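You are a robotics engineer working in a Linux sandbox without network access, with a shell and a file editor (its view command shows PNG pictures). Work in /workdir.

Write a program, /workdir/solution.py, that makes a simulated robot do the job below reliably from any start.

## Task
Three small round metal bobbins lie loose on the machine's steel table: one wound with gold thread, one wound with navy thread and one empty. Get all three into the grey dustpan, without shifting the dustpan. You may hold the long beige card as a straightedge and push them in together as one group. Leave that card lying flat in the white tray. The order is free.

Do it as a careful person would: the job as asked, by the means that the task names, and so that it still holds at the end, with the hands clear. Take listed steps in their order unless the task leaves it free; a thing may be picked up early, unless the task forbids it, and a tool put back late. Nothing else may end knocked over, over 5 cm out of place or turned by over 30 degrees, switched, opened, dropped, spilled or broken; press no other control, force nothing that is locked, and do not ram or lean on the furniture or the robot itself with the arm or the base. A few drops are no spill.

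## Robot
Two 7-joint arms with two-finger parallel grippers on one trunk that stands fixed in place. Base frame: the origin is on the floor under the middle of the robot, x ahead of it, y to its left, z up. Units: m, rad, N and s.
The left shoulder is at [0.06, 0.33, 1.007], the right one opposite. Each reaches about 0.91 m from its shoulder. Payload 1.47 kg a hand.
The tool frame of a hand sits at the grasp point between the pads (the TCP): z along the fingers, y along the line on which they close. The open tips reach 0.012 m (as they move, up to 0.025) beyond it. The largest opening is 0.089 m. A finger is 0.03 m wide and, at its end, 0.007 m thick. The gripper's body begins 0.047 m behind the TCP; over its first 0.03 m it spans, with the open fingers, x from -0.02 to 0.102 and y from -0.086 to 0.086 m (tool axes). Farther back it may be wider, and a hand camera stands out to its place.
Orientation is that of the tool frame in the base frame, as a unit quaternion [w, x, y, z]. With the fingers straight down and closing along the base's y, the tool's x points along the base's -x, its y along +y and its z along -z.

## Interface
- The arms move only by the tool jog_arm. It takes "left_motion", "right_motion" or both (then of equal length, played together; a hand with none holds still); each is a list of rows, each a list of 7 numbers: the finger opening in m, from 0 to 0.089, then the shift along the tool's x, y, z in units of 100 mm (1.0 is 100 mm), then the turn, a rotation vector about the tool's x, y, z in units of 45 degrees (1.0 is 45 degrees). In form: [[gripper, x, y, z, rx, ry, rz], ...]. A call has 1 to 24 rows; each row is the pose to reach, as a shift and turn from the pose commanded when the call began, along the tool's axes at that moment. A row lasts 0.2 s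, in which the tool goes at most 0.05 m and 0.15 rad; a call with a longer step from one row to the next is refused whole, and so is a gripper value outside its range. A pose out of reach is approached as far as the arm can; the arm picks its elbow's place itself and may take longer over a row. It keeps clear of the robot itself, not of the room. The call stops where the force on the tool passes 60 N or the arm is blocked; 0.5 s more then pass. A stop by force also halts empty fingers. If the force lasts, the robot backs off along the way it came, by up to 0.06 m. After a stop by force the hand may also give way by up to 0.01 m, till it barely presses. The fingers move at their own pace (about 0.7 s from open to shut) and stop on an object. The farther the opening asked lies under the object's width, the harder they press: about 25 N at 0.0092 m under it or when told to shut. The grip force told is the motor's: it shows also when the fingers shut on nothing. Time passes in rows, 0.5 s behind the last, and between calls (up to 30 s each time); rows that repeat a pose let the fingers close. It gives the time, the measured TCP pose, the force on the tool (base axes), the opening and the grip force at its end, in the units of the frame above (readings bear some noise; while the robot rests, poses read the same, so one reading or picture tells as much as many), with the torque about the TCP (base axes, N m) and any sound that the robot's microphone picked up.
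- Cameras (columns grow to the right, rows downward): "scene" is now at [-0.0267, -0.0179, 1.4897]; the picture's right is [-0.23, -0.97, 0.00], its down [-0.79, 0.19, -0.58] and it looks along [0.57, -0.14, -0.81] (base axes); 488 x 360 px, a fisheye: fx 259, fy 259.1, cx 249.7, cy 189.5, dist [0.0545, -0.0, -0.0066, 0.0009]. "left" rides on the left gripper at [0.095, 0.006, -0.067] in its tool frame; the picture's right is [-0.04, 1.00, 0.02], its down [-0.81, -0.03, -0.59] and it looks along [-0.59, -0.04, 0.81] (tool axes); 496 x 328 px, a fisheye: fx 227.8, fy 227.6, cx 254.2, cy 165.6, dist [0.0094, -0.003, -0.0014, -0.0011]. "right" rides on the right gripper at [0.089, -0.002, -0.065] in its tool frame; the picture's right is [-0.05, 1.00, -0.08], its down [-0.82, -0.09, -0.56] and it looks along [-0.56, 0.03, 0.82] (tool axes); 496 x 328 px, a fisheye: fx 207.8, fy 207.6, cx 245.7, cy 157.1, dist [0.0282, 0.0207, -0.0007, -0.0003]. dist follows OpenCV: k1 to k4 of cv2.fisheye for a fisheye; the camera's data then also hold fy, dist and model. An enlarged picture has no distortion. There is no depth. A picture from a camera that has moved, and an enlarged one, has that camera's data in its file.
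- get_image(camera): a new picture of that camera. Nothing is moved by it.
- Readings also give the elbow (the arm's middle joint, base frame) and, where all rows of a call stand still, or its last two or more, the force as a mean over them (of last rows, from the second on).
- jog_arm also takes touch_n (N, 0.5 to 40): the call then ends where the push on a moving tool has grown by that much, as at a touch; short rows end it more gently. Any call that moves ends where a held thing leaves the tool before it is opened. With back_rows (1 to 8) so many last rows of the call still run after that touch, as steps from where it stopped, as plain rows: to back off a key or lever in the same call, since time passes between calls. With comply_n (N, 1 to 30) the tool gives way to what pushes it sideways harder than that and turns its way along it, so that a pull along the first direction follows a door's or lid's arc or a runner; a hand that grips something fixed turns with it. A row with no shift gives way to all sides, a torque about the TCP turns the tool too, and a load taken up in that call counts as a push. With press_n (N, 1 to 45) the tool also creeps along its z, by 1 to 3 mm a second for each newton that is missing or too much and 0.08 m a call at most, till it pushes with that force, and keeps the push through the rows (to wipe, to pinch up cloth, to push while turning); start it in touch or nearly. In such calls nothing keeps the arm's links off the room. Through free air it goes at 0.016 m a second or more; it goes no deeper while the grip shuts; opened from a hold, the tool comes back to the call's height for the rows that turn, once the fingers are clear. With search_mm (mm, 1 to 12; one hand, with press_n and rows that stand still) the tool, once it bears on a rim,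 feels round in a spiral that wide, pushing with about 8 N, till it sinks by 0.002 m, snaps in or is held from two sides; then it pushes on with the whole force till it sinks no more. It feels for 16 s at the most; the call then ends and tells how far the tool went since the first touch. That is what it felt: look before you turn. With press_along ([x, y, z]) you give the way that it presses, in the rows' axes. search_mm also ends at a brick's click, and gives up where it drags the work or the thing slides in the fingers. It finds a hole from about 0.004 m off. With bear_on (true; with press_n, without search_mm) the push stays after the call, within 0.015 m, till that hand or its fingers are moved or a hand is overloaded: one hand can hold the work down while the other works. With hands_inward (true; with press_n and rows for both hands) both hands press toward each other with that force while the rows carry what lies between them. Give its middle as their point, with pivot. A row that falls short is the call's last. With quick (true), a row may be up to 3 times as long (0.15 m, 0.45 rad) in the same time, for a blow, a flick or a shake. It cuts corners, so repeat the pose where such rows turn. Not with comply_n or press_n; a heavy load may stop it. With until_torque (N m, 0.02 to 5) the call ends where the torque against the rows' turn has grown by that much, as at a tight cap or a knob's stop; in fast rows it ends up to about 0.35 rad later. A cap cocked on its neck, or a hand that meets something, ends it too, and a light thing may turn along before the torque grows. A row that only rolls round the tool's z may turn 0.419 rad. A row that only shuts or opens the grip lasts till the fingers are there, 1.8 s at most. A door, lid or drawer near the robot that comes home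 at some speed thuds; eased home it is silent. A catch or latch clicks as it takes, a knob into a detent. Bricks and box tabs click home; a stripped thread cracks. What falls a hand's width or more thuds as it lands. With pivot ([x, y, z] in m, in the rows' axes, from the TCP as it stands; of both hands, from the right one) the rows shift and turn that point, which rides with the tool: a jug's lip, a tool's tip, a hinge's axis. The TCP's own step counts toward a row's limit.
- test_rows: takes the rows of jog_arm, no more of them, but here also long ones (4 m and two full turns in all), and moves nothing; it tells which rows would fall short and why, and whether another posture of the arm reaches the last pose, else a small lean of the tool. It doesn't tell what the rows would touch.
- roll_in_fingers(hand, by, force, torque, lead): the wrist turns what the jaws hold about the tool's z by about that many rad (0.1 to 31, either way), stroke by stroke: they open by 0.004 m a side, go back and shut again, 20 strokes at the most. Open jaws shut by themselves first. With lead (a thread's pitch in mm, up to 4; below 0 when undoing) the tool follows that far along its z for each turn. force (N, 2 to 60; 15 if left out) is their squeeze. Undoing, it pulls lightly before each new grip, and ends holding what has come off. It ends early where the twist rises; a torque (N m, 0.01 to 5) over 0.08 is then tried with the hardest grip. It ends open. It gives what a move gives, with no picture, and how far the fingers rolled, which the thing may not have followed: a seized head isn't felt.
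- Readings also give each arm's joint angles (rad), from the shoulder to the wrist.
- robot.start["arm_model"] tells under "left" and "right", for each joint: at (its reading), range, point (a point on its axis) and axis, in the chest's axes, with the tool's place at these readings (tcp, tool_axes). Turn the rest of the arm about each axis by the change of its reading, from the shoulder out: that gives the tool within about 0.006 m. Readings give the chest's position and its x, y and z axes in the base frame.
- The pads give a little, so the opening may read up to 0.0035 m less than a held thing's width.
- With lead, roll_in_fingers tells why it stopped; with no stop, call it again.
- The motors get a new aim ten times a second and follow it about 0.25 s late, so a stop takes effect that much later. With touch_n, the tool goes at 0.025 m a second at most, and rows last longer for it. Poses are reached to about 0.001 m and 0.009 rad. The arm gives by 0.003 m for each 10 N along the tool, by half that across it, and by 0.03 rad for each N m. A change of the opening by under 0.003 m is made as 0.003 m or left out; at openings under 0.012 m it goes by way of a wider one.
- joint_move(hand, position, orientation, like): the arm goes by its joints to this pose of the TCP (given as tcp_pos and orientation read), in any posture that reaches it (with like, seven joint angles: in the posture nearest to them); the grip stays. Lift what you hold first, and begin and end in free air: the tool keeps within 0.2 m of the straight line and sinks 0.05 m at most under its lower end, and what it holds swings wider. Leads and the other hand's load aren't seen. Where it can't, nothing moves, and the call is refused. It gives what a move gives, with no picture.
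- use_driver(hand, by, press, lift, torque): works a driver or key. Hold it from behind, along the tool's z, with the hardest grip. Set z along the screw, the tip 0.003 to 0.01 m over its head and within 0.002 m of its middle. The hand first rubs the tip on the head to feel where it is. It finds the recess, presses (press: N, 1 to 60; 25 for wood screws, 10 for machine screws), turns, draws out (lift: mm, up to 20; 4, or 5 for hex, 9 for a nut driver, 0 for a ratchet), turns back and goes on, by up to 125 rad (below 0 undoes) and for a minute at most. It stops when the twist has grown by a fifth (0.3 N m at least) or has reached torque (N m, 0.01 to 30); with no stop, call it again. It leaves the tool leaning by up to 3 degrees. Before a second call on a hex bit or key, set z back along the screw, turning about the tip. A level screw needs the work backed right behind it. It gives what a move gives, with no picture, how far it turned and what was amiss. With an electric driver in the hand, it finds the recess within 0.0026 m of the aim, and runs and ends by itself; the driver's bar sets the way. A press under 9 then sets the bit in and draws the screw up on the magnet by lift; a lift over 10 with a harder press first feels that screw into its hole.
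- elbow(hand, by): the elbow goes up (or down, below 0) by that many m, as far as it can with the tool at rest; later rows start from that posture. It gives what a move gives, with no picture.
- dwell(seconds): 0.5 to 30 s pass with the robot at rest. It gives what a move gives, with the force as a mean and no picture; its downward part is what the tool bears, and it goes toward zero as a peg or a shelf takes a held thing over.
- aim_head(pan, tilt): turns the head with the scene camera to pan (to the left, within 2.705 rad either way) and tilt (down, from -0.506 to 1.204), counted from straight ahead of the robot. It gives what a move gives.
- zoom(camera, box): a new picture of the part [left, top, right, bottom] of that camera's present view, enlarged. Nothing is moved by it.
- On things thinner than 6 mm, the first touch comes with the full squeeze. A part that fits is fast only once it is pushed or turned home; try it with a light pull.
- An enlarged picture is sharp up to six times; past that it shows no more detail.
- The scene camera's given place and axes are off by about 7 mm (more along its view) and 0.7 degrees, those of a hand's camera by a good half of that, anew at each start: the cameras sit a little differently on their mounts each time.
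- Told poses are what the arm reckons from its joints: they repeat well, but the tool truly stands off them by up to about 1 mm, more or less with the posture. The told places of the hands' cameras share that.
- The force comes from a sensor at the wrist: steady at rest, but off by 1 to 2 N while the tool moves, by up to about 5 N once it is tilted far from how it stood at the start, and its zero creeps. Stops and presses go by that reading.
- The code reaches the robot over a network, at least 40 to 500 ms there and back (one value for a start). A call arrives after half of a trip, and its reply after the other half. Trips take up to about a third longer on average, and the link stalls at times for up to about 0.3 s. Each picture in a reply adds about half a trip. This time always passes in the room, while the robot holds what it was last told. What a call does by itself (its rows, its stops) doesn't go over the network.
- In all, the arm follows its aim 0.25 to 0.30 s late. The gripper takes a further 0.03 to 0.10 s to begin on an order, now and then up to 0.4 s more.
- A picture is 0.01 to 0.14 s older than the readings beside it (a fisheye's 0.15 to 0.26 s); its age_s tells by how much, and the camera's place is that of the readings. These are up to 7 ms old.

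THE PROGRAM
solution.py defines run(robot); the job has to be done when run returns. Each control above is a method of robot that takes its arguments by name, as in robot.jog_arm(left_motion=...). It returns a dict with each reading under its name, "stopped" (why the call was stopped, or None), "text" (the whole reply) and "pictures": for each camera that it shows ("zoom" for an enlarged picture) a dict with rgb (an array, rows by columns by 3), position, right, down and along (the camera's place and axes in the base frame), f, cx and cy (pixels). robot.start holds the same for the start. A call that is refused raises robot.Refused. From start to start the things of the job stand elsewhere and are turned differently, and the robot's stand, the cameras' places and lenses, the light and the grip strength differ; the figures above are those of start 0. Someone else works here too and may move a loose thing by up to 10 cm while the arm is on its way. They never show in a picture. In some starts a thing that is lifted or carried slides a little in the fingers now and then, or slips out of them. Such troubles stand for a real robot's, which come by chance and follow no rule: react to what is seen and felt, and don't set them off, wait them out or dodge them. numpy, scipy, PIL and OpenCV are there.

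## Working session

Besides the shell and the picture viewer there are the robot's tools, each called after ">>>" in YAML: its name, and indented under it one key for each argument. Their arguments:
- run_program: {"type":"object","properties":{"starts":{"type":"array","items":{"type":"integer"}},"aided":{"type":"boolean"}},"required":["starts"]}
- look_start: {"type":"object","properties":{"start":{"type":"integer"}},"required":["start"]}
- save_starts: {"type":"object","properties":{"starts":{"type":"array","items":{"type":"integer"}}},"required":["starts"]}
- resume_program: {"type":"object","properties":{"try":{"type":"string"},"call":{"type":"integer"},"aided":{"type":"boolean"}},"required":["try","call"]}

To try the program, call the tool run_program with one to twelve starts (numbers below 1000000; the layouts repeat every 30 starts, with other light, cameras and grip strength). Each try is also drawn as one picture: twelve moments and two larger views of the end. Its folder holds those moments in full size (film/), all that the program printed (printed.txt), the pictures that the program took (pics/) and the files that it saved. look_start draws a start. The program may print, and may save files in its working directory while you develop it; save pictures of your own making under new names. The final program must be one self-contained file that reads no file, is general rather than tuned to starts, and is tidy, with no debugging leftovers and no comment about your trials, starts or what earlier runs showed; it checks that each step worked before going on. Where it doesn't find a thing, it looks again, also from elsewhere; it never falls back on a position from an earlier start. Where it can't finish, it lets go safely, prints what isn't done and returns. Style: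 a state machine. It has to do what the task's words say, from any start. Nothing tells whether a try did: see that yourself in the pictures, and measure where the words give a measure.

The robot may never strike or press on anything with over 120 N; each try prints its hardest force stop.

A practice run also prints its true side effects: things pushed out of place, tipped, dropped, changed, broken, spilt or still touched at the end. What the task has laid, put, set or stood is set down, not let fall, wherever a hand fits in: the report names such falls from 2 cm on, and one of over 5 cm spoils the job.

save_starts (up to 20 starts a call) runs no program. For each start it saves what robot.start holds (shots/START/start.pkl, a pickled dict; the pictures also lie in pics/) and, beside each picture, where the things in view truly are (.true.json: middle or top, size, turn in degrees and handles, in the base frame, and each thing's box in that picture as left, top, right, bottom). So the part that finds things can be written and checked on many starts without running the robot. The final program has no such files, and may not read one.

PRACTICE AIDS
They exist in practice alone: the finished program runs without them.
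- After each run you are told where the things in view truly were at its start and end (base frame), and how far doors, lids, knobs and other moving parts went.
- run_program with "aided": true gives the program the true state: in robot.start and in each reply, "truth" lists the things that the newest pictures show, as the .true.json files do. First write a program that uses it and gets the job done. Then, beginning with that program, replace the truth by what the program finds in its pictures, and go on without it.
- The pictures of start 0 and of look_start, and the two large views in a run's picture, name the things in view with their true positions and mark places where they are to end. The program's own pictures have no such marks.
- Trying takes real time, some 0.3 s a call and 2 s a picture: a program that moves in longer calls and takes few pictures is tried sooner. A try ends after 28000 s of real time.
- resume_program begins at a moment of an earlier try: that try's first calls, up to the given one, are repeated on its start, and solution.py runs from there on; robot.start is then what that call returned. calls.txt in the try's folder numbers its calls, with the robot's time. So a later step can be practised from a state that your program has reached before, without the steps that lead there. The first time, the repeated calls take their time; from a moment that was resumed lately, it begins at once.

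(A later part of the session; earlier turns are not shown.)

```bash
cd /workdir/dev && cat p3_plan.py
```

```text
from p2_motion import *
#CUT

# ---------------------------------------------------------------- planning

BARE_DEPTH = 0.22           # bare steel from the table's front edge to the cloth
MACHINE_DEPTH = 0.305       # from the front edge to where the machine hangs over the table
BOBBIN_OPENING, RELEASE_OPENING = 0.048, 0.04
CARRY_HEIGHT = 0.016
CARD_ANGLE, CARD_INSET = np.radians(30), 0.018      # how the card lies on the table's edge to be taken
CARD_BITE = 0.018                                   # how far the fingers reach onto its faces
CARD_SLACK, CARD_PLAY = 0.007, np.radians(14)       # of the card between fingers that steer it
LEAST_GAPS = np.array([-0.05, -0.002, 0.008, 0.005])    # from the sliding card to the cloth, tray, dustpan, bobbins
GOOD_GAPS = np.array([-0.015, 0.024, 0.048, 0.02])


@dataclass
class Block:
    """An obstacle: a footprint between two heights."""
    footprint: Thing
    top: float
    bottom: float = 0.0

    def gap(self, points):
        return np.max([self.footprint.gap(points), points[..., 2] - self.top, self.bottom - points[..., 2]], 0)


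def clearance(points, blocks):
    return min((block.gap(points).min() for block in blocks), default=1.0)


def hulls(poses):
    return np.vstack([pose.hull() for pose in poses])


def cheapest(options, works):
    """Of (cost, option) pairs, the option of least cost that works, or None."""
    return next((option for _, option in sorted(options, key=lambda pair: pair[0])[:120] if works(option)), None)


def pitched(yaw, degrees):
    return rot_z(yaw) @ rot_y(np.radians(degrees)) @ LEVEL


@dataclass
class Bench:
    """What lies where on the table, and the moves that fit between it."""
    table: float
    edge: Thing
    pan: Thing
    tray: Thing
    failures: list          # places and headings at which a grip has failed
    card: Thing = None
    bobbins: tuple = ()

    def region(self):
        return self.edge.part([0.13, -0.05], (0.4, 1.3))

    def floor(self, xy):
        """The height of what a thing at xy lies on."""
        return self.table + PAN_FLOOR * (self.pan.gap(xy) < 0) + TRAY_FLOOR * (self.tray.gap(xy) < 0)

    def in_pan(self, xy):
        return self.pan.gap(xy) < 0 and self.pan.local(xy)[0] < 0.032

    def loose_bobbins(self):
        return [xy for xy in self.bobbins if not self.in_pan(xy)]

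    def add_bobbins(self, view):
        """Takes in the bobbins that a view shows; the hole in the dustpan's handle isn't one."""
        hole = view.points(view.pixels(at_height(self.pan.world([-0.22, 0]), self.table + 0.06)),
                           self.table + BOBBIN_HEIGHT)
        for score, xy in find_bobbins(view, self.table, self.region()):
            if DEBUG and score > 4: print((round(score), *(xy*1000).astype(int).tolist()), end=' ')
            known = any(distance(xy, other) < 0.02 for other in self.bobbins)
            printed = self.card is not None and self.card.gap(xy) < 0 and score < 12
            if score > 6 and distance(xy, hole) > 0.03 and self.edge.local(xy)[0] > 0 and not known and not printed:
                self.bobbins = (*self.bobbins, xy)[:3]

    def untried(self, xy, yaw, radius):
        return all(distance(xy, bad.xy) > radius or abs(wrap(yaw - bad.yaw, np.pi)) > 0.4 for bad in self.failures)

    def machine(self):
        return Block(self.edge.part([MACHINE_DEPTH + 0.5, 0], (1.0, 3.0)), self.table + 0.7, self.table + 0.095)

    def walls(self):
        """Those of the tray and the dustpan, and the dustpan's handle."""
        parts = [(self.pan.part([-0.1, 0], (0.016, PAN_SIZE[1])), PAN_HEIGHT),
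                 (self.pan.part([-0.168, 0], (0.135, 0.03)), 0.064)]
        width, length = self.tray.size
        for side in (-0.5, 0.5):
            parts += [(self.tray.part([side * (width - TRAY_WALL), 0], (TRAY_WALL, length)), TRAY_HEIGHT),
                      (self.tray.part([0, side * (length - TRAY_WALL)], (width, TRAY_WALL)), TRAY_HEIGHT)]
            parts += [(self.pan.part([x + 0.018, side * 0.24], (0.036, 0.008)),
                       np.interp(x, [-0.055, 0.098], [PAN_HEIGHT, 0.007])) for x in np.arange(-0.108, 0.1, 0.036)]
        return [Block(footprint, self.table + height) for footprint, height in parts]

    def fixtures(self):
        return [self.machine(), *self.walls()]

    def furniture(self):
        return [*self.fixtures(), Block(self.edge.part([0.5, 0], (1.0, 3.0)), self.table)]

    def bobbin_blocks(self, but=(0.0, 0.0)):
        return [Block(Thing(xy, 0.0, (0.023, 0.023)), self.floor(xy) + BOBBIN_HEIGHT)
                for xy in self.bobbins if distance(xy, but) > 0.018]

    def card_blocks(self):
        return [Block(self.card, self.table + CARD_THICKNESS)] if self.card else []

    def gaps(self, xy):
        """How far places on the table are from the cloth, the tray, the dustpan and the nearest bobbin."""
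        handle = self.pan.part([-0.168, 0], (0.135, 0.03))
        bobbins = [distance(xy, bobbin) - BOBBIN_RADIUS for bobbin in (self.pan.xy, *self.bobbins)]
        return np.stack([BARE_DEPTH - self.edge.local(xy)[..., 0], self.tray.gap(xy),
                         np.minimum(self.pan.gap(xy), handle.gap(xy)), np.min(bobbins, 0)], -1)

    def bare_spots(self):
        """Places of bare table in front of the robot, the roomiest first."""
        spots = self.edge.world(grid(np.arange(0.05, 0.17, 0.02), np.arange(-0.3, 0.1, 0.02))).reshape(-1, 2)
        room = np.min([self.gaps(spots).min(-1), self.edge.local(spots)[:, 0],
                       *(block.footprint.gap(spots) for block in self.card_blocks())], 0)
        return spots[np.argsort(-room)[:12]]

    def viewpoints(self, arm, point, length):
        """Poses that aim the tool at a point from that far: from three sides first, then from others."""
        bearing, poses = heading(point - arm.chain.points[0]), []
        for roll in np.linspace(-2.1, 2.1, 7):
            options = [(lean, Pose(point, rot_z(bearing) @ rot_y(-lean) @ rot_z(np.pi + roll) @ DOWN,
                                   arm.pose.opening).backed(length / np.cos(lean))) for lean in (0, 0.2, 0.35, 0.5, 0.65)]
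            pose = cheapest(options, lambda p: clearance(p.hull(), self.fixtures()) > 0.015 and arm.reaches([p]))
            poses += [pose] if pose else []
        return [poses[k] for k in dict.fromkeys([len(poses) // 2, 0, len(poses) - 1, *range(len(poses))]) if poses]

    def bobbin_grip(self, arm, xy, margin):
        """The poses over and at a bobbin with most room for the hand, or None."""
        fixed, floor = self.fixtures() + self.bobbin_blocks(but=xy), self.floor(xy)
        options = []
        for yaw in np.radians(np.arange(0, 360, 10)):
            for lean in (0, 0.17, -0.17, 0.33, -0.33, 0.45, -0.45):
                pose = Pose.standing(xy, floor + 0.001, rot_z(yaw) @ rot_y(lean) @ DOWN, BOBBIN_OPENING)
                poses = [pose.backed(0.09 / np.cos(lean)), pose]
                points = hulls([*poses, pose.backed(0.03)])
                outward = (pose.position - arm.chain.points[0])[:2] @ pose.axes[:2, 2] >= 0
                room = clearance(points, fixed) if outward and self.untried(xy, yaw, 0.008) else -1.0
                if room > margin:
                    room = 0.1 * min(room, 0.06) + min(room, 0.025) + min(room, clearance(points, self.card_blocks()), 0.01)
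                    options.append((0.03 * abs(lean) - room - 0.001 * pose.axes[1, 0] * arm.side, poses))
        return cheapest(options, arm.reaches)

    def pan_spots(self):
        """Free places in the dustpan, each with the ways that lead there: straight, by the mouth, over a wall."""
        spots = [(-0.03, -0.055), (-0.03, 0.055), (-0.03, 0.0), (0.012, -0.03), (0.012, 0.03)]
        ways = [[], [(0.15, 0.0)]]
        for side in (-1, 1):
            across = [(0.07, 0.175 * side), (0.07, 0.06 * side)]
            ways += [across, [(-0.15, 0.175 * side), *across], [(-0.16, 0.075 * side)]]
        return [[self.pan.world([*way, spot]) for way in ways] for spot in spots
                if all(distance(self.pan.world(spot), xy) > 0.042 for xy in self.bobbins if self.in_pan(xy))]

    def bobbin_carry(self, arm, joints, start, xy, spots):
        """Poses that take the bobbin at xy, as low as can be, to over the first of the spots in reach, or None."""
        blocks, depth = self.walls() + self.bobbin_blocks(but=xy), self.edge.local(xy)[0]
        outset = [xy] + [xy - (depth - 0.21) * self.edge.ahead()] * int(depth > 0.24)
        start = replace(start, opening=2 * BOBBIN_RADIUS)
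        yaw, lean = heading(-start.axes[:, 0]), np.arcsin(start.axes[2, 0])
        for ways in spots:
            options = []
            for way, turn in product(ways, (0, -0.7, 0.7, -1.4, 1.4)):
                corners = np.vstack([*outset, way])
                lengths = np.r_[0, np.cumsum(distance(corners[1:], corners[:-1]))]
                poses = [Pose.standing(corner, self.table + CARRY_HEIGHT,
                                       rot_z(yaw + k * turn) @ rot_y((1 - k) * lean) @ DOWN, start.opening)
                         for corner, k in zip(corners, lengths / lengths[-1])]
                poses = poses[:1] + interpolate(poses, 0.025, 0.11)
                points = np.array([pose.hull() for pose in poses])
                lifts = np.max([(block.footprint.gap(points) < 0.02) * (block.top + 0.006 - points[..., 2])
                                for block in blocks], (0, 2))
                lifts = ndimage.maximum_filter1d(np.maximum(lifts, 0), 3)
                headroom = self.machine().gap(points + lifts[:, None, None] * UP).min()
                if lifts.max() < 0.08 and headroom > 0 and (self.edge.local(way[:-1])[:, 0] > 0.03).all():
                    poses = [pose.shifted(lift * UP) for pose, lift in zip(poses, lifts)]
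                    options.append((20 * (lifts.max() - min(headroom, 0.02)) + lengths[-1] + 0.02 * abs(turn), poses))
            path = cheapest(options, lambda poses: arm.chain.follow(joints, poses) is not None)
            if path:
                return path
        return None

    def bobbin_job(self, arms, xy):
        """The arm for a bobbin, its grip and the spots to carry it to: in the dustpan, or else for the left arm
        on the table where the right one reaches it. None if neither arm can."""
        relay = [[spot[None]] for spot in self.bare_spots() if distance(spot, arms["right"].chain.points[0]) < 0.64]
        for margin in (0.008, -0.002):
            for arm, spots in ((arms["right"], self.pan_spots()), (arms["left"], relay)):
                grip = self.bobbin_grip(arm, xy, margin)
                if grip and self.bobbin_carry(arm, arm.posture(grip[-1]), grip[-1], xy, spots):
                    return arm, grip, spots
        return None

    def face_grip(self, card):
        """The poses, from above, that end with the fingers round an overhanging card's faces; or None.
        The wrist then has to fit between the shoulders."""
        slant = wrap(card.yaw - self.edge.yaw, np.pi)
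        card = replace(card, yaw=self.edge.yaw + slant)
        for along in np.copysign([0.04, 0.05, 0.06], slant):
            tips = at_height(card.world([CARD_BITE - card.size[0] / 2, along]), self.table + CARD_THICKNESS / 2)
            grip = Pose(tips, pitched(card.yaw, 0), 0.03).backed(tip_reach(0.0))
            before = grip.backed(0.04)
            poses = [replace(before.shifted(SAFE_HEIGHT * UP), axes=pitched(card.yaw, 12)), before, grip]
            if (-0.145 < before.backed(0.26).position[1] < 0.18
                    and clearance(hulls(interpolate(poses, 0.02)), self.furniture()) > 0.004):
                return poses
        return None

    def card_carry(self, card, grip, pitch):
        """For a card taken with that grip: the poses to over the tray; then the pose in which its far edge
        stands on the tray's floor and those in which the lower finger lets its near edge down."""
        tray = replace(self.tray, yaw=wrap(self.tray.yaw - 0.7, np.pi) + 0.7)
        along, _, middle = (at_height(card.xy, self.table) - grip.position) @ grip.axes
        width, reach, far = card.size[0], middle + card.size[0] / 2, 0.065

        def holding(xy, height, yaw, degrees):
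            return Pose(at_height(xy, self.table + height), pitched(yaw, degrees), 0.0).backed(reach)

        inward, goal = grip.backed(-reach).position + 0.06 * rot_z(self.edge.yaw)[:, 0], tray.world([far, along])
        carry = [grip.shifted(0.01 * UP), grip.backed(-0.01).shifted(0.04 * UP),
                 holding(inward, 0.075, heading(grip.axes[:, 2]), 12),
                 holding(tray.world([0.03, along]), 0.06, max(tray.yaw, 0.3), pitch),
                 holding(goal, 0.052, tray.yaw, 55)]
        lay = [holding(goal, TRAY_FLOOR + 0.002, tray.yaw, 55)]
        for behind, degrees in ((width - 0.009, 62), (width + 0.016, 68)):
            axes = pitched(tray.yaw, degrees)
            lower_tip = at_height(tray.world([far - behind, along]), self.table + TRAY_FLOOR + 0.008)
            lay.append(Pose(lower_tip - 0.0275 * axes[:, 1], axes, 0.055).backed(tip_reach(0.055)))
        return carry, lay

    def card_stowage(self, arm, card):
        """The poses that take the card as it lies, carry it as level as can be and lay it down; or None."""
        approach = self.face_grip(card) if self.untried(card.xy, card.yaw, 0.04) else None
        for pitch in (22, 55) if approach else ():
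            carry, lay = self.card_carry(card, approach[-1], pitch)
            if (clearance(hulls(interpolate(carry, 0.02)), self.fixtures()) > 0.004
                    and arm.reaches([*approach, *carry, *lay])):
                return approach, carry, lay
        return None

    def card_routes(self):
        """Pairs (cost, the card's places) for ways onto the table's edge. Fingers astride the card can only turn
        it and shift it sideways, so each way is made of up to three shifts with turns between them."""
        card, edge = self.card, self.edge
        least = np.minimum(self.gaps(card.outline()).min(0) - [0.012, 0.008, 0.007, 0.007], LEAST_GAPS)

        def extended(routes, moves):
            for cost, route in routes:
                for shift, turn in moves(route[-1]):
                    length = abs(shift) + 0.1 * abs(turn)
                    places = [route[-1].part([k * shift, 0], card.size, k * turn)
                              for k in np.linspace(0, 1, int(length / 0.012) + 2)[1:]]
                    gaps = self.gaps(np.array([place.outline() for place in places])).min(1)
                    if (gaps > least).all():
                        cramped = 200 * (np.maximum(GOOD_GAPS - gaps, 0) ** 2).sum()
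                        yield cost + (length + cramped + 0.04) * (length > 0), [*route, places[-1]]

        def shifts(lengths):
            return lambda place: [(shift, 0) for shift in lengths
                                  if not shift or 0.03 < edge.local(place.world([shift, 0]))[0] < BARE_DEPTH]

        def turns(place, angles=np.radians(np.arange(-150, 151, 15))):
            return [(0, turn) for turn in angles if not turn or edge.local(place.xy)[0] > 0.03]

        def aims(place):
            angles = wrap(edge.yaw + np.array([-CARD_ANGLE, CARD_ANGLE]) - place.yaw, np.pi)
            return turns(place, angles * (np.abs(angles) > 0.1))

        def run_out(place):
            return [((CARD_INSET - edge.local(place.xy)[0]) / np.cos(place.yaw - edge.yaw), 0)]

        routes = [(0.0, [card])]
        for moves in (shifts(np.arange(-2, 3) * 0.03), turns, shifts(np.arange(-10, 11) * 0.018), aims, run_out):
            routes = extended(routes, moves)
        for cost, route in routes:
            if self.gaps(route[-1].outline()).min() > 0.005:
                direct = distance(route[-2].xy, card.xy) + abs(route[-2].yaw - card.yaw) < 1e-6
                wrist = abs(route[-1].xy[1] - 0.01 - 0.27 * np.sin(wrap(route[-1].yaw, np.pi))) * (not direct)
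                yield cost + wrist + 5 * max(wrist - 0.1, 0), route

    def astride(self, arm, route, z, slack=CARD_SLACK):
        """The poses, from above, of fingers that come down astride the card with that slack, their tips to the
        height z, and steer it along the route without squeezing it; or None."""
        places = route[:1] * 2
        for a, b in zip(route, route[1:]):
            shift, turn = np.sign(np.round([a.local(b.xy)[0], b.yaw - a.yaw], 4))
            places += [b.part([shift * CARD_SLACK / 2, 0], b.size, turn * CARD_PLAY), b] if shift or turn else []
        for roll in (np.pi / 2, -np.pi / 2):
            poses = []
            for place in places:
                lean = 0.015 * (self.edge.local(place.xy)[0] < 0.05)    # lifts the outer finger clear of the edge
                axes = rot_y(lean) @ rot_z(place.yaw + roll) @ DOWN
                poses.append(Pose.standing(place.xy, z, axes, place.size[0] + (CARD_SLACK if poses else slack)))
            if clearance(hulls(poses[:1] + interpolate(poses, 0.02)), self.fixtures()) > 0.003:
                for aside in (0.03, 0.0):
                    above = poses[0].at_height(self.table + SAFE_HEIGHT).shifted(aside * poses[0].axes[:, 0])
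                    if clearance(above.hull(), self.fixtures()) > 0.01 and arm.reaches([above, *poses]):
                        return [above, *poses]
        return None

    def card_steering(self, arm, route):
        """The poses that steer the card over the table. After a long way they stop short, for another look."""
        *halts, berth = route
        if distance(halts[0].xy, berth.xy) > 0.045 or any(abs(halt.yaw - berth.yaw) > 0.3 for halt in halts):
            berth = berth.part([0.018 / np.cos(berth.yaw - self.edge.yaw), 0], berth.size)
        return self.astride(arm, [*halts, berth], self.table)

    def card_slide(self, arms):
        """The arm and its poses that steer the card to where the left hand can take it, or None."""
        routes = sorted(self.card_routes(), key=lambda pair: pair[0])[:300]
        routes = [(cost, route) for cost, route in routes if self.face_grip(route[-1])]
        for arm in (arms["left"], arms["right"]):
            route = cheapest(routes, lambda r: self.card_steering(arm, r) and self.card_stowage(arms["left"], r[-1]))
            if route:
                return arm, self.card_steering(arm, route)
        return None

    def leans_in(self, rim):
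        return self.tray.gap(rim.world([0.02, 0])) < 0

    def card_landing(self, card, rim):
        """The best shift along one of a leaning card's axes that takes it downhill off the rim,
        as (the room that it then has, direction, length)."""
        shifts = []
        for way in circle(4) @ rot_z(card.yaw)[:2, :2].T:
            if way @ rim.ahead() > 0.3:
                length = max(0.016 - rim.local(card.outline())[:, 0].min(), 0) / (way @ rim.ahead())
                landed = card.outline() + length * way
                if self.leans_in(rim):
                    room = -self.tray.gap(landed).max() - TRAY_WALL
                else:
                    room = min(self.pan.gap(landed).min(), self.edge.local(landed.mean(0))[0] - 0.03)
                shifts.append((min(room, 0.012) - 0.01 * length, way, length))
        return max(shifts, key=lambda shift: shift[0])

    def card_lineup(self, arm, card, rim):
        """The poses that steer a card that leans into the tray right in, or to where a push lands it; or None."""
        low, z, options = np.sign(card.local(card.xy + rim.ahead())[1]), self.table + TRAY_FLOOR + 0.006, []
        width, length = card.size
        for grip, turn, shift, square in product(low * np.arange(0, length / 2 - 0.024, 0.012),
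                                                 np.radians(np.arange(-60, 61, 12)), np.arange(-7, 8) * 0.012, (0, 1)):
            route = [card.part([0, grip], card.size, k * turn) for k in (0, 0.5, 1)]
            rest = square * wrap(self.tray.yaw - card.yaw, np.pi) - square * turn
            route += [route[2].part([shift, 0], card.size, k * rest) for k in (0, 0.5, 1)]
            end = route[-1].part([0, -grip], card.size)
            room = min(-self.tray.gap(end.outline()).max() - TRAY_WALL, 0.016) if square else self.card_landing(end, rim)[0]
            if room > 0.005:
                feet, middles, fingers = (
                    self.tray.gap(np.array([place.part([0, y], size).outline() for place in route])).max(1)
                    for y, size in ((low * length / 2 - grip, (width, 0)), (-grip, (0, 0)), (0, (width + 0.045, 0.03))))
                if feet.max() <= max(feet[0], -0.01) and middles.max() < -0.002 and fingers.max() < -0.008:
                    route = [route[k] for k in (0, 2, 3, 5)]
                    route += [route[-1].part([0, 0], card.size, wiggle) for wiggle in (0.01, 0) if not rest]
                    options.append((0.05 * (abs(turn) + abs(rest)) + abs(shift) - 10 * room, (route, square, end)))
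        best = cheapest(options, lambda o: self.astride(arm, o[0], z, 0.016) and (o[1] or self.card_push(arm, o[2], rim)))
        return best and self.astride(arm, best[0], z, 0.016)

    def card_push(self, arm, card, rim):
        """For a leaning card: the poses, from above, that feel the rim's top beside it, and those of a stroke
        at that height which pushes the card off. Or None."""
        _, way, length = self.card_landing(card, rim)
        push = Thing(card.xy, heading(way))
        outline, uphill = push.local(card.outline()), -rim.local(card.outline())[:, 0]
        back, half = outline.max(0)
        aside = np.clip(outline[uphill > min(uphill.max() - 0.012, 0), 1].mean(), 0.015 - half, half - 0.015)
        spots = replace(self.tray, size=self.tray.size - TRAY_WALL).outline()
        spots = spots[(card.gap(spots) > 0.045) & (np.abs(self.edge.local(spots)[:, 0] - 0.12) < 0.08)]
        spot = spots[np.argmin(distance(spots, card.xy))]
        for lean, roll in product((0, 0.15, 0.3), (np.pi / 2, -np.pi / 2)):
            stroke = push.world([(-back - 0.033 - 0.04 * lean, aside), (length - back - 0.035, aside), (length - back, aside)])
            top, *stroke = (Pose.standing(xy, self.table + TRAY_HEIGHT + 0.001, rot_y(tilt) @ rot_z(push.yaw + roll) @ DOWN, 0.004)
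                            for xy, tilt in zip((spot, *stroke), (0, -lean, 0, 0)))
            poses = [top.backed(0.07), top, stroke[0].shifted(0.07 * UP), *stroke]
            if clearance(hulls(poses), self.fixtures()) > 0 and arm.reaches(poses):
                return poses
        return None

    def edge_probe(self, arm, near):
        """The poses, from above, that lay the side of the fingers against the table's front edge; or None."""
        options = []
        for offset in np.arange(-0.12, 0.13, 0.02):
            for flip in (0, np.pi):
                outside, inside = (Pose.standing(self.edge.world([x - 0.015, self.edge.local(near)[1] + offset]),
                                                 self.table - 0.01, rot_z(self.edge.yaw + flip) @ DOWN, 0.015)
                                   for x in (-0.03, 0.0))
                room = clearance(hulls([outside, inside]), self.fixtures() + self.card_blocks())
                options.append((0.05 * abs(offset) - min(room, 0.015),
                                [outside.at_height(self.table + SAFE_HEIGHT), outside, inside]))
        return cheapest(options, arm.reaches)
#CUT
```

```bash
cd /workdir/dev && cat p4_job.py; cat t15.py xs.py x2.py ed.py
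```

```text
from p3_plan import *
#CUT

# ---------------------------------------------------------------- the job

TABLE_GUESS = 0.92                                          # serves only till a finger has felt the table
HEAD_AIMS = [(-0.05, 0.81), (0.12, 0.86), (-0.2, 0.76)]
BOBBIN_VIEW, CARD_VIEW, RIM_VIEW = 0.11, 0.17, 0.2          # from how far a hand looks at them
SETBACKS_ALLOWED = 10                                       # for the bobbins, and again for the card
STEPS_ALLOWED = 120


class State(Enum):
    SURVEY = auto()
    GAUGE_TABLE = auto()
    SEARCH = auto()
    PICK_BOBBIN = auto()
    PLACE_BOBBIN = auto()
    MEASURE_CARD = auto()
    SLIDE_CARD = auto()
    TAKE_CARD = auto()
    LAY_CARD = auto()
    CHECK_CARD = auto()
    INSPECT_RIM = auto()
    LINE_UP_CARD = auto()
    PUSH_CARD_OFF_RIM = auto()
    LET_GO = auto()
    END = auto()


class Job:
    """The state machine: each state is the method of its name, and returns the next state."""

    def __init__(self, robot):
        self.robot = robot
        self.arms = {hand: Arm(robot, hand) for hand in ("right", "left")}
        self.left = self.arms["left"]
        self.bench = self.panorama = None
        self.table = None                   # its height, as felt
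        self.edge_point = None              # a point of its front edge, as felt
        self.scene_shift = np.zeros(3)      # brings the head camera in line with the hand cameras
        self.landmark = None                # a thing's place, by a hand camera, that the head camera saw elsewhere
        self.card_size = np.array([0.065, 0.2])     # till it is measured
        self.aim = 0
        self.failures = []
        self.load = None                    # what the picking state hands on to the placing state
        self.part = "bobbins"
        self.setbacks = {"bobbins": 0, "card": 0}
        self.card_stowed = False

    def run(self):
        state = State.SURVEY
        for step in range(STEPS_ALLOWED):
            if state is State.END:
                break
            if DEBUG: print(f'\n{state.name} @{max(a.reading["time_s"] for a in self.arms.values())}', end=' ')
            try:
                state = getattr(self, state.name.lower())()
            except Setback as setback:
                print(f"{state.name}: {setback}")
                self.setbacks[self.part] += 1
                state = State.LET_GO if sum(self.setbacks.values()) <= 2 * SETBACKS_ALLOWED else State.END
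        self.finish()

    def finish(self):
        try:
            self.let_go()
            self.clear_hands()
        except Setback as setback:
            print(f"The hands may not be clear: {setback}")
        stowed = len(self.bench.bobbins) - len(self.bench.loose_bobbins()) if self.bench else 0
        if stowed < 3:
            print(f"Not done: only {stowed} of the 3 bobbins were seen in the dustpan.")
        if not self.card_stowed:
            print("Not done: the card wasn't seen lying flat in the tray.")
        if stowed == 3 and self.card_stowed:
            print("Done: the three bobbins are in the dustpan and the card lies flat in the tray.")

    # ---- moving and looking

    def travel(self, arm, pose):
        """Takes a hand to a pose in free air, with the other one out of the way."""
        for other in self.arms.values():
            if other is not arm:
                self.park(other)
        self.swing(arm, pose)

    def swing(self, arm, pose):
        """Moves by the joints, with halts nearer the robot where the direct way isn't clear."""
        self.rise(arm)
        near, far = (end.shifted([-0.09, 0, 0.03]) for end in (arm.pose, pose))
        ways = [way for way in ([pose], [far, pose], [near, pose], [near, far, pose], [arm.rest, pose])
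                if all(arm.posture(halt) is not None for halt in way)]
        blocks = self.bench.furniture() if self.bench else []
        way = max(ways, key=lambda halts: min(round(clearance(hulls(arm.sweep(halts)), blocks), 3), 0.02))
        if DEBUG and (len(way) > 1 or clearance(hulls(arm.sweep(way)), blocks) < 0.015): print('way', len(way), round(clearance(hulls(arm.sweep(way)), blocks),3), end=' ')
        for halt in way:
            arm.travel(halt)

    def rise(self, arm):
        height = (self.table or TABLE_GUESS) + SAFE_HEIGHT
        if arm.pose.position[2] < height - 0.015:
            with suppress(Shortfall):
                arm.jog([arm.pose.backed(0.045)], step=0.02)
            arm.jog([arm.pose.at_height(max(height, arm.pose.position[2]))])

    def park(self, arm):
        if distance(arm.pose.position, arm.rest.position) > 0.02:
            self.swing(arm, arm.rest)

    def clear_hands(self):
        for arm in self.arms.values():
            self.park(arm)

    def take_panorama(self):
        pan, tilt = HEAD_AIMS[self.aim % len(HEAD_AIMS)]
        self.robot.aim_head(pan=pan, tilt=tilt)
        wide = View.of(self.robot.get_image(camera="scene")["pictures"]["scene"])
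        boxes = [wide.box_round(wide.position + at_height([middle, 0] + 0.25 * circle(4), 1.0) @ wide.axes)
                 for middle in (-0.645, -0.215, 0.215, 0.645)]
        return stitch([View.of(self.robot.zoom(camera="scene", box=box)["pictures"]["zoom"]) for box in boxes])

    def read_panorama(self):
        view, table = replace(self.panorama, position=self.panorama.position + self.scene_shift), self.table or TABLE_GUESS
        bench = Bench(table, find_edge(view, table), find_pan(view, table), find_tray(view, table), self.failures)
        if not (bench.edge and bench.pan and bench.tray):
            self.aim += 1
            raise Setback("the head camera doesn't show the table's edge, the dustpan and the tray")
        bench.card = find_card(view, table, bench.region())
        bench.add_bobbins(view)
        if self.landmark is not None:
            places = [block.footprint.xy for block in bench.bobbin_blocks() + bench.card_blocks()]
            error = min((self.landmark - xy for xy in places), key=np.linalg.norm, default=np.ones(2))
            if np.linalg.norm(error) < 0.04:
                self.align(bench, error)
            self.landmark = None
        self.bench = self.align(bench, np.zeros(2))

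    def align(self, bench, error):
        """Shifts all that the head camera saw by its error, but keeps the table's edge where it was felt."""
        self.scene_shift[:2] += error
        bench.bobbins = tuple(xy + error for xy in bench.bobbins)
        for thing in filter(None, (bench.edge, bench.pan, bench.tray, bench.card)):
            thing.xy = thing.xy + error
        if self.edge_point is not None:
            bench.edge.xy = bench.edge.world([bench.edge.local(self.edge_point)[0], 0])
        return bench

    def agrees(self, seen, expected):
        """Whether a hand camera sees a thing where it is expected. If not, the next survey settles why."""
        if DEBUG: print('agree', ((seen-expected)*1000).round(1), end=' ')
        if distance(seen, expected) > 0.01:
            self.landmark = seen
            return False
        self.align(self.bench, seen - expected)
        return True

    def study(self, arm, point, length, radius, find, first=(), calibrate=True):
        """The thing that find(view) makes out from close by near a point, or None. The first time, a hand looks
        from three sides, which tells its camera's error."""
        calibrated, sightings, misses = arm.camera_error is not None or not calibrate, [], 0
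        for pose in [*(first if calibrated else ()), *self.bench.viewpoints(arm, point, length)]:
            self.travel(arm, pose)
            view = arm.look(point, radius)
            thing = find(view)
            if thing and calibrated:
                return thing
            if thing:
                sightings.append((arm.pose.axes, view.position, at_height(thing.xy, point[2])))
            if len(sightings) == 3:
                return replace(thing, xy=arm.calibrate(sightings))
            misses += not thing
            if misses > 1 + len(sightings):
                break
        return None

    def study_bobbin(self, arm, xy, first=()):
        floor = self.bench.floor(xy)

        def find(view):
            seen = [place for score, place in find_bobbins(view, floor, Thing(xy, 0.0, (0.09, 0.09))) if score > 4.5]
            return Thing(min(seen, key=lambda place: distance(place, xy))) if seen else None

        bobbin = self.study(arm, at_height(xy, floor + BOBBIN_HEIGHT), BOBBIN_VIEW, 0.07, find, first)
        if bobbin is None:
            raise Setback("the bobbin isn't where it was seen")
        return bobbin.xy

    def study_card(self, arm):
        region = Thing(self.bench.card.xy, 0.0, (0.34, 0.34))
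        card = self.study(arm, at_height(region.xy, self.table + CARD_THICKNESS / 2), CARD_VIEW, 0.15,
                          lambda view: whole(find_card(view, self.table, region)))
        if card is None:
            raise Setback("the card isn't where it was seen")
        self.card_size = card.size
        return card

    def study_tray(self):
        """Measures the tray from above, and returns the view."""
        tray = self.bench.tray
        middle = at_height(tray.xy, self.table + TRAY_FLOOR)
        for turn in (0, 0.7, -0.7):
            axes = rot_z(wrap(tray.yaw + 0.7, np.pi) - 0.7 + np.pi + turn) @ rot_y(0.2) @ DOWN
            pose = Pose(middle, axes, self.left.pose.opening).backed(0.22)
            if self.left.reaches([pose]):
                self.travel(self.left, pose)
                view = self.left.look(middle + TRAY_HEIGHT * UP, 0.17)
                seen = find_tray_from_above(view, self.table, tray)
                if seen:
                    self.bench.tray = seen
                    return view
        raise Setback("the tray isn't where it was seen")

    # ---- states

    def survey(self):
        self.clear_hands()
        self.panorama = self.take_panorama()
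        self.read_panorama()
        return self.next_step() if self.table else State.GAUGE_TABLE

    def next_step(self):
        bench = self.bench
        if self.setbacks["bobbins"] < SETBACKS_ALLOWED and (bench.loose_bobbins() or len(bench.bobbins) < 3):
            self.part = "bobbins"
            return State.PICK_BOBBIN if bench.loose_bobbins() else State.SEARCH
        if self.setbacks["card"] < SETBACKS_ALLOWED:
            self.part = "card"
            on_table = bench.card and bench.tray.gap(bench.card.outline()).min() > -0.012
            return State.MEASURE_CARD if on_table else State.CHECK_CARD
        return State.END

    def gauge_table(self):
        arm = self.arms["right"]
        options = [[Pose.standing(spot, TABLE_GUESS + height, rot_z(-np.pi / 2) @ DOWN, 0.02)
                    for height in (0.1, 0.035, -0.04)] for spot in self.bench.bare_spots()]
        poses = cheapest(enumerate(options), arm.reaches)
        if poses is None:
            raise Setback("no bare spot of the table is in reach")
        self.travel(arm, poses[0])
        arm.jog([poses[0]] * 2 + [poses[1]])
        if not arm.feel(poses[2]):
            raise Setback("the fingers didn't meet the table")
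        self.table = arm.pose.tip_height()
        if DEBUG: print('table', round(self.table,4), end=' ')
        self.rise(arm)
        self.read_panorama()
        return self.next_step()

    def search(self):
        """Looks over the table with the hands for what the head camera doesn't show."""
        bench = self.bench
        self.aim += 1
        stations = [bench.pan.xy, *bench.edge.world([(0.13, y) for y in (-0.5, -0.3, -0.1, 0.08, 0.26)])]
        for xy in stations:
            arm, point = self.arms["left" if xy[1] > 0 else "right"], at_height(xy, self.table)
            for pose in bench.viewpoints(arm, point, 0.2)[:1]:
                self.travel(arm, pose)
                view = arm.look(point, 0.17)
                bench.card = bench.card or find_card(view, self.table, bench.region())
                bench.add_bobbins(view)
            if bench.card if self.part == "card" else bench.loose_bobbins() or len(bench.bobbins) == 3:
                return self.next_step()
        self.setbacks[self.part] += 2
        raise Setback("the card isn't to be seen" if self.part == "card" else "a bobbin isn't to be seen")

    def pick_bobbin(self):
        bench = self.bench
        for xy in sorted(bench.loose_bobbins(), key=lambda place: distance(place, bench.pan.xy)):
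            job = bench.bobbin_job(self.arms, xy)
            if job:
                break
        else:
            self.failures.clear()
            raise Setback("no hand gets at the bobbin")
        arm, (above, grip), spots = job
        if arm.camera_error is None:
            xy = max(bench.loose_bobbins(), key=lambda b: len(bench.viewpoints(arm, at_height(b, self.table), BOBBIN_VIEW)))
            return State.PICK_BOBBIN if self.agrees(self.study_bobbin(arm, xy), xy) else State.SURVEY
        seen = self.study_bobbin(arm, xy, [above])
        if not self.agrees(seen, xy):
            return State.SURVEY
        if np.abs(arm.pose.axes - above.axes).max() > 0.05:
            self.travel(arm, above)
        grip = grip.shifted(at_height(seen - xy, 0.0))
        self.failures.append(Thing(seen, heading(grip.axes[:, 0])))
        touched = arm.feel(above, grip.backed(0.02), step=0.005) or arm.feel(grip, grip.shifted(-0.008 * UP))
        if DEBUG: print('tip', round((arm.pose.tip_height()-self.table)*1000,1), end=' ')
        if not touched or arm.pose.tip_height() > bench.floor(seen) + 0.0075:
            raise Setback("the fingers didn't get down beside the bobbin")
        arm.jog([grip.shifted((arm.pose.tip_height() - grip.tip_height() + 0.003) * UP)])
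        if not 0.007 < arm.shut() < 0.032:
            raise Setback("the fingers didn't shut on the bobbin")
        if DEBUG: print('width', arm.pose.opening, arm.reading[arm.hand+'_ft_force'], end=' ')
        self.failures.pop()
        self.load = arm, seen, [[way + seen - xy for way in ways] for ways in spots]
        return State.PLACE_BOBBIN

    def place_bobbin(self):
        arm, xy, spots = self.load
        path = self.bench.bobbin_carry(arm, arm.joints, arm.pose, xy, spots)
        if path is None:
            raise Setback("there is no free way to the dustpan")
        arm.jog([arm.pose.shifted(0.006 * UP), *path], step=0.026)
        if arm.pose.opening < 0.007:
            raise Setback("the bobbin has left the fingers")
        if not arm.feel(path[-1].shifted((self.table - 0.003 - path[-1].tip_height()) * UP)):
            raise Setback("the bobbin didn't come to rest on anything")
        if DEBUG: print('set', round((arm.pose.tip_height()-self.table)*1000,1), end=' ')
        arm.open(0.032, RELEASE_OPENING)
        return State.SURVEY

    def measure_card(self):
        bench = self.bench
        in_reach = len(bench.viewpoints(self.left, at_height(bench.card.xy, self.table), CARD_VIEW)) > 3
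        card = self.study_card(self.left if in_reach else self.arms["right"])
        if not self.agrees(card.xy, bench.card.xy):
            return State.SURVEY
        self.study_tray()
        bench.card = card
        if DEBUG: print('at', (bench.edge.local(card.xy)*1000).round(1), round(np.degrees(wrap(card.yaw-bench.edge.yaw,np.pi)),1), card.size, end=' ')
        return State.TAKE_CARD if self.edge_known(card.xy) and bench.card_stowage(self.left, card) else State.SLIDE_CARD

    def slide_card(self):
        job = self.bench.card_slide(self.arms)
        if job is None:
            self.failures.clear()
            raise Setback("there is no free way for the card to the table's edge")
        arm, (above, first, *poses) = job
        if not self.edge_known(poses[-1].position):
            self.feel_edge(poses[-1].position)
            return State.SLIDE_CARD
        self.travel(arm, above)
        arm.jog([above] * 3)
        card = self.bench.card
        seen = find_card(arm.look(at_height(card.xy, self.table), 0.13), self.table, replace(card, size=(0.3, 0.3)))
        if DEBUG: print('seen', seen and ((card.local(seen.xy)*1000).round(1), round(np.degrees(wrap(seen.yaw-card.yaw,np.pi)),1), seen.size), end=' ')
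        if seen is None or card.gap(seen.outline()).max() > 0.008:
            raise Setback("the card isn't where it was seen")
        if arm.feel(first.backed(0.015), step=0.005) or not arm.feel(first.backed(-0.006)):
            raise Setback("the fingers didn't get down to the table")
        if DEBUG: print('tip', round((arm.pose.tip_height()-self.table)*1000,1), arm.hand, len(poses), 'to', (self.bench.edge.local(poses[-1].position)*1000).round(1), round(np.degrees(wrap(heading(poses[-1].axes[:,1])-self.bench.edge.yaw,np.pi))), end=' ')
        if arm.pose.tip_height() > self.table + 0.002:
            raise Setback("the fingers didn't get down astride the card")
        arm.jog([pose.at_height(arm.pose.position[2]) for pose in poses], step=0.008, turn=0.07, press_n=4.0)
        return State.SURVEY

    def edge_known(self, near):
        return self.edge_point is not None and distance(self.edge_point, near) < 0.16

    def feel_edge(self, near):
        arm, edge = self.left, self.bench.edge
        poses = self.bench.edge_probe(arm, near)
        if poses is None:
            raise Setback("the table's edge is out of reach")
        above, outside, inside = poses
        inward = rot_z(edge.yaw)[:, 0]
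        self.travel(arm, above)
        arm.jog([above] * 2 + [outside.backed(0.025)], step=0.025)
        if arm.feel(outside, step=0.005) or not arm.feel(inside.shifted(0.02 * inward)):
            raise Setback("the table's edge isn't where it was seen")
        self.edge_point = (arm.pose.backed(-0.02).position + 0.015 * inward)[:2]
        if DEBUG: print('edge', (edge.local(self.edge_point)*1000).round(1), end=' ')
        self.align(self.bench, np.zeros(2))
        arm.jog([outside], step=0.015)

    def take_card(self):
        arm, card = self.left, self.bench.card
        (above, before, grip), *self.load = self.bench.card_stowage(arm, card)
        self.failures.append(card)
        self.travel(arm, above)
        arm.jog([above] * 2 + [before], step=0.025, turn=0.1)
        if arm.feel(grip, step=0.004):
            raise Setback("the fingers met something on their way round the card")
        if not 0.001 < arm.shut() < 0.007:
            raise Setback("the fingers didn't shut on the card")
        self.failures.pop()
        return State.LAY_CARD

    def lay_card(self):
        arm, (carry, lay) = self.left, self.load
        arm.jog(carry[:1], step=0.004)
        arm.jog(carry[1:], step=0.02, turn=0.1)
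        if DEBUG: self.robot.get_image(camera='left')
        for _ in range(4):
            if arm.pose.opening < 0.001:
                raise Setback("the card has left the fingers")
            hover, unloaded = arm.pose, arm.torque
            arm.feel(lay[0], step=0.004)
            if DEBUG: print('down', ((arm.pose.position-lay[0].position)*1000).round(1), (arm.torque-unloaded).round(2), end=' ')
            if arm.pose.position[2] < lay[0].position[2] + 0.02:
                break
            lengthwise = lay[0].axes[:, 0]      # an end has met the rim, and the torque tells which
            aside = 0.012 * np.sign(np.cross(arm.torque - unloaded, UP) @ lengthwise) * lengthwise
            lay = [pose.shifted(aside) for pose in lay]
            arm.jog([hover, hover.shifted(aside)], step=0.01)
        arm.open(0.013, 0.02, 0.027, 0.034, 0.041, 0.048, 0.055)
        if arm.feel(*lay[1:], step=0.005):
            raise Setback("the fingers met something as they let the card down")
        return State.SURVEY

    def check_card(self):
        bench = self.bench
        view = self.study_tray()
        card = find_card(view, self.table + TRAY_FLOOR, replace(bench.tray, size=(0.4, 0.4)))
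        if DEBUG and card: print('gap', bench.tray.gap(card.outline()).max().round(4), end=' ')
        self.card_stowed = whole(card) and bench.tray.gap(card.outline()).max() < -TRAY_WALL
        bench.card = bench.card or card
        return State.END if self.card_stowed else State.INSPECT_RIM if bench.card else State.SEARCH

    def inspect_rim(self):
        """Finds out how a card lies that is neither clearly in the tray nor clearly beside it."""
        bench, region = self.bench, Thing(self.bench.card.xy, 0.0, (0.42, 0.42))
        self.setbacks["card"] += 0.5
        found = self.study(self.left, at_height(region.xy, self.table + TRAY_HEIGHT), RIM_VIEW, 0.18,
                           lambda view: find_leaning_card(view, self.table, bench.tray, self.card_size, region),
                           calibrate=False)
        if found is None:
            raise Setback("the card isn't where it was seen")
        bench.card, rim = replace(found[0], size=self.card_size), found[1]
        if rim is None:
            self.card_stowed = bench.tray.gap(bench.card.outline()).max() < 0.012
            return State.END if self.card_stowed else State.MEASURE_CARD
        push = bench.card_push(self.left, bench.card, rim)
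        if bench.leans_in(rim) and not (push and bench.card_landing(bench.card, rim)[0] > 0.002):
            self.load = bench.card_lineup(self.left, bench.card, rim)
            if self.load:
                return State.LINE_UP_CARD
        if push is None:
            raise Setback("the fingers can't get at the card on the tray's rim")
        self.load = push
        return State.PUSH_CARD_OFF_RIM

    def line_up_card(self):
        arm, (above, first, *poses) = self.left, self.load
        self.travel(arm, above)
        arm.jog([above] * 3 + [first.at_height(above.position[2])])
        if arm.feel(first, step=0.005) or arm.jog(poses, step=0.005, turn=0.07, touch_n=TOUCH):
            raise Setback("the fingers met something as they lined the card up")
        return State.SURVEY

    def push_card_off_rim(self):
        arm, (above, top, behind, *stroke) = self.left, self.load
        self.travel(arm, above)
        arm.jog([above] * 4 + [top.backed(0.02)], step=0.015)
        if not arm.feel(top.backed(-0.008)) or abs(arm.pose.position[2] - top.position[2]) > 0.006:
            raise Setback("the tray's rim isn't where it was seen")
        lift = arm.pose.position[2] - top.position[2] + 0.0012
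        if DEBUG: print('rim', round((arm.pose.tip_height()-self.table)*1000,1), end=' ')
        arm.jog([above, behind], step=0.02)
        if arm.feel(*(pose.shifted(lift * UP) for pose in stroke), step=0.005):
            raise Setback("the fingers met something as they pushed the card")
        return State.SURVEY

    def let_go(self):
        """Sets down what a hand still holds."""
        for arm in self.arms.values():
            if arm.holding:
                if arm.pose.opening > 0.001:
                    arm.feel(arm.pose.at_height(self.table))
                arm.open(arm.pose.opening + 0.01, RELEASE_OPENING)
        return State.SURVEY


def run(robot):
    Job(robot).run()
#CUT
from t2 import *
def one(s):
    b,L,R=mk(s); A={'left':L,'right':R}; b.bobbins=(); card(b,A); c0=b.card
    ap,carry,lay=b.card_stowage(L,c0); g=ap[-1]; loc=(at_height(c0.xy,b.table)-g.position)@g.axes
    o=f'{s} '; rng=np.random.default_rng(s)
    for p in interpolate(carry,0.02,0.1)[5::2]:
        xy=(p.position+p.axes@loc)[:2]+rng.normal(0,0.008,2); c=Thing(xy,heading(p.axes[:,2])+rng.normal(0,0.08),c0.size); gap=b.tray.gap(c.outline())
        if gap.max()<-TRAY_WALL: o+='. '; continue
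        b.card=c
        if gap.min()>0: o+='T ' if b.card_slide(A) else 'T-FAIL '; continue
        rims=[b.tray.part(w*(b.tray.size-TRAY_WALL)/2,(0,0),heading(w)) for w in circle(4)]
        rim=max(rims,key=lambda r:r.local(c.outline())[:,0].max())
        if rim.local(c.xy)[0]<0: rim.yaw+=np.pi
        push=b.card_push(L,c,rim); room,way,ln=b.card_landing(c,rim)
        if not b.leans_in(rim):
            b.card=Thing(c.xy+way*(ln-0.013),c.yaw,c.size)
            o+=('O' if push else 'O-NOPUSH')+('' if room>0 else f'({room*1000:.0f})')+(' ' if b.card_slide(A) else '-NOSLIDE ')
        elif push and room>0.002: o+='P '
        elif b.card_lineup(L,c,rim): o+='L '
        else: o+=f"{'p' if push else 'FAIL'}({room*1000:.0f},{rim.local(c.xy)[0]*1000:.0f},{np.degrees(wrap(c.yaw-b.tray.yaw,np.pi)):.0f}) "
    return o
from multiprocessing import Pool
for o in Pool(2).imap(one,[int(a) for a in sys.argv[1:]] or list(EDGE)): print(o,flush=True)

def prep(robot,n):
    import pickle
    for h in ('left','right'):
        robot.start['pictures'][h]=robot.get_image(camera=h)['pictures'][h]
    robot.start.setdefault('arm_model',ARM)
def truth(robot,hand='left',name='fly pattern'):
    r=robot.get_image(camera=hand)
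    t=[t for t in r['truth'] if t['name']==name]
    return (np.array(t[0]['centre']).round(4),t[0]['yaw']) if t else None
ARM= {'left': {'at': [0.66183, -0.24714, 0.08954, 1.46887, 0.02339, 1.91847, -2.38464], 'range': [[-3.05433, 3.05433], [-2.02458, 2.05949], [-3.05433, 3.05433], [-0.05236, 3.15905], [-3.05433, 3.05433], [-1.65806, 3.10669], [-3.05433, 3.05433]], 'point': [[0.06, 0.33, 0.0], [0.06, 0.33, 0.0], [0.0035, 0.374, 0.2841], [0.0406, 0.3392, 0.2969], [0.2543, 0.135, 0.4865], [0.2543, 0.135, 0.4865], [0.3095, 0.0828, 0.3895]], 'axis': [[0.0, 0.0, -1.0], [0.6145, 0.7889, 0.0], [0.193, -0.1503, -0.9696], [0.6805, 0.7325, 0.0219], [-0.6836, 0.6453, -0.341], [0.6865, 0.7272, -0.0002], [-0.0001, 0.0004, 1.0]], 'slides': [False, False, False, False, False, False, False], 'tcp': [0.3096, 0.0827, 0.2397], 'tool_axes': [[-1.0, -0.0004, -0.0001], [-0.0004, 1.0, -0.0004], [0.0001, -0.0004, -1.0]]}, 'right': {'at': [1.27357, -0.39008, -0.51121, 1.50709, -0.2042, 1.9703, -2.42863], 'range': [[-3.05433, 3.05433], [-2.02458, 2.05949], [-3.05433, 3.05433], [-0.05236, 3.15905], [-3.05433, 3.05433], [-1.65806, 3.10669], [-3.05433, 3.05433]], 'point': [[0.06, -0.33, 0.0], [0.06, -0.33, 0.0], [0.0274, -0.4365, 0.271], [0.0643, -0.4036, 0.2884], [0.2905, -0.228, 0.4918], [0.2905, -0.228, 0.4918], [0.348, -0.1782, 0.3949]], 'axis': [[0.0, 0.0, 1.0], [-0.9562, 0.2928, 0.0], [-0.1113, -0.3636, 0.9249], [-0.7014, 0.6881, 0.186], [0.6955, 0.6036, 0.3898], [-0.6552, 0.7554, -0.0007], [0.0011, 0.0, -1.0]], 'slides': [False, False, False, False, False, False, False], 'tcp': [0.3482, -0.1782, 0.2451], 'tool_axes': [[-1.0, -0.0016, -0.0011], [-0.0016, 1.0, 0.0], [0.0011, 0.0, -1.0]]}}

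def lay_card(self):
    arm,(carry,lay)=self.left,self.load
    path=carry[:1]+interpolate(carry,0.02,0.1)
    def rep():
        r=self.robot.get_image(camera='left'); t=[t for t in r['truth'] if t['name']=='fly pattern']
        p=arm.pose
        if t: print(arm.reading['time_s'],'tcp',p.position,'open',p.opening,arm.reading['left_grasp_force'],'card in tool',((np.array(t[0]['centre'])-p.position)@p.axes*1000).round(1),t[0]['yaw'],arm.reading['left_ft_force'])
    rep()
    try:
        for k in range(0,len(path),3):
            arm.jog(path[k:k+3],step=0.021,turn=0.11); rep()
    except Setback as e:
        print(k,e); rep(); print(arm.reading['text'])
    return State.END
Job.lay_card=lay_card
def run(robot):
    prep(robot,0); job=Job(robot); job.table=0.9256; job.edge_known=lambda near:True; job.run()
def sub(fn,a,b,cnt=1):
    s=open(fn).read(); assert s.count(a)>=1,(fn,a); open(fn,'w').write(s.replace(a,b,cnt))
def between(fn,a,b,new):
    s=open(fn).read(); i=s.index(a); j=s.index(b,i); open(fn,'w').write(s[:i]+new+s[j:])
```

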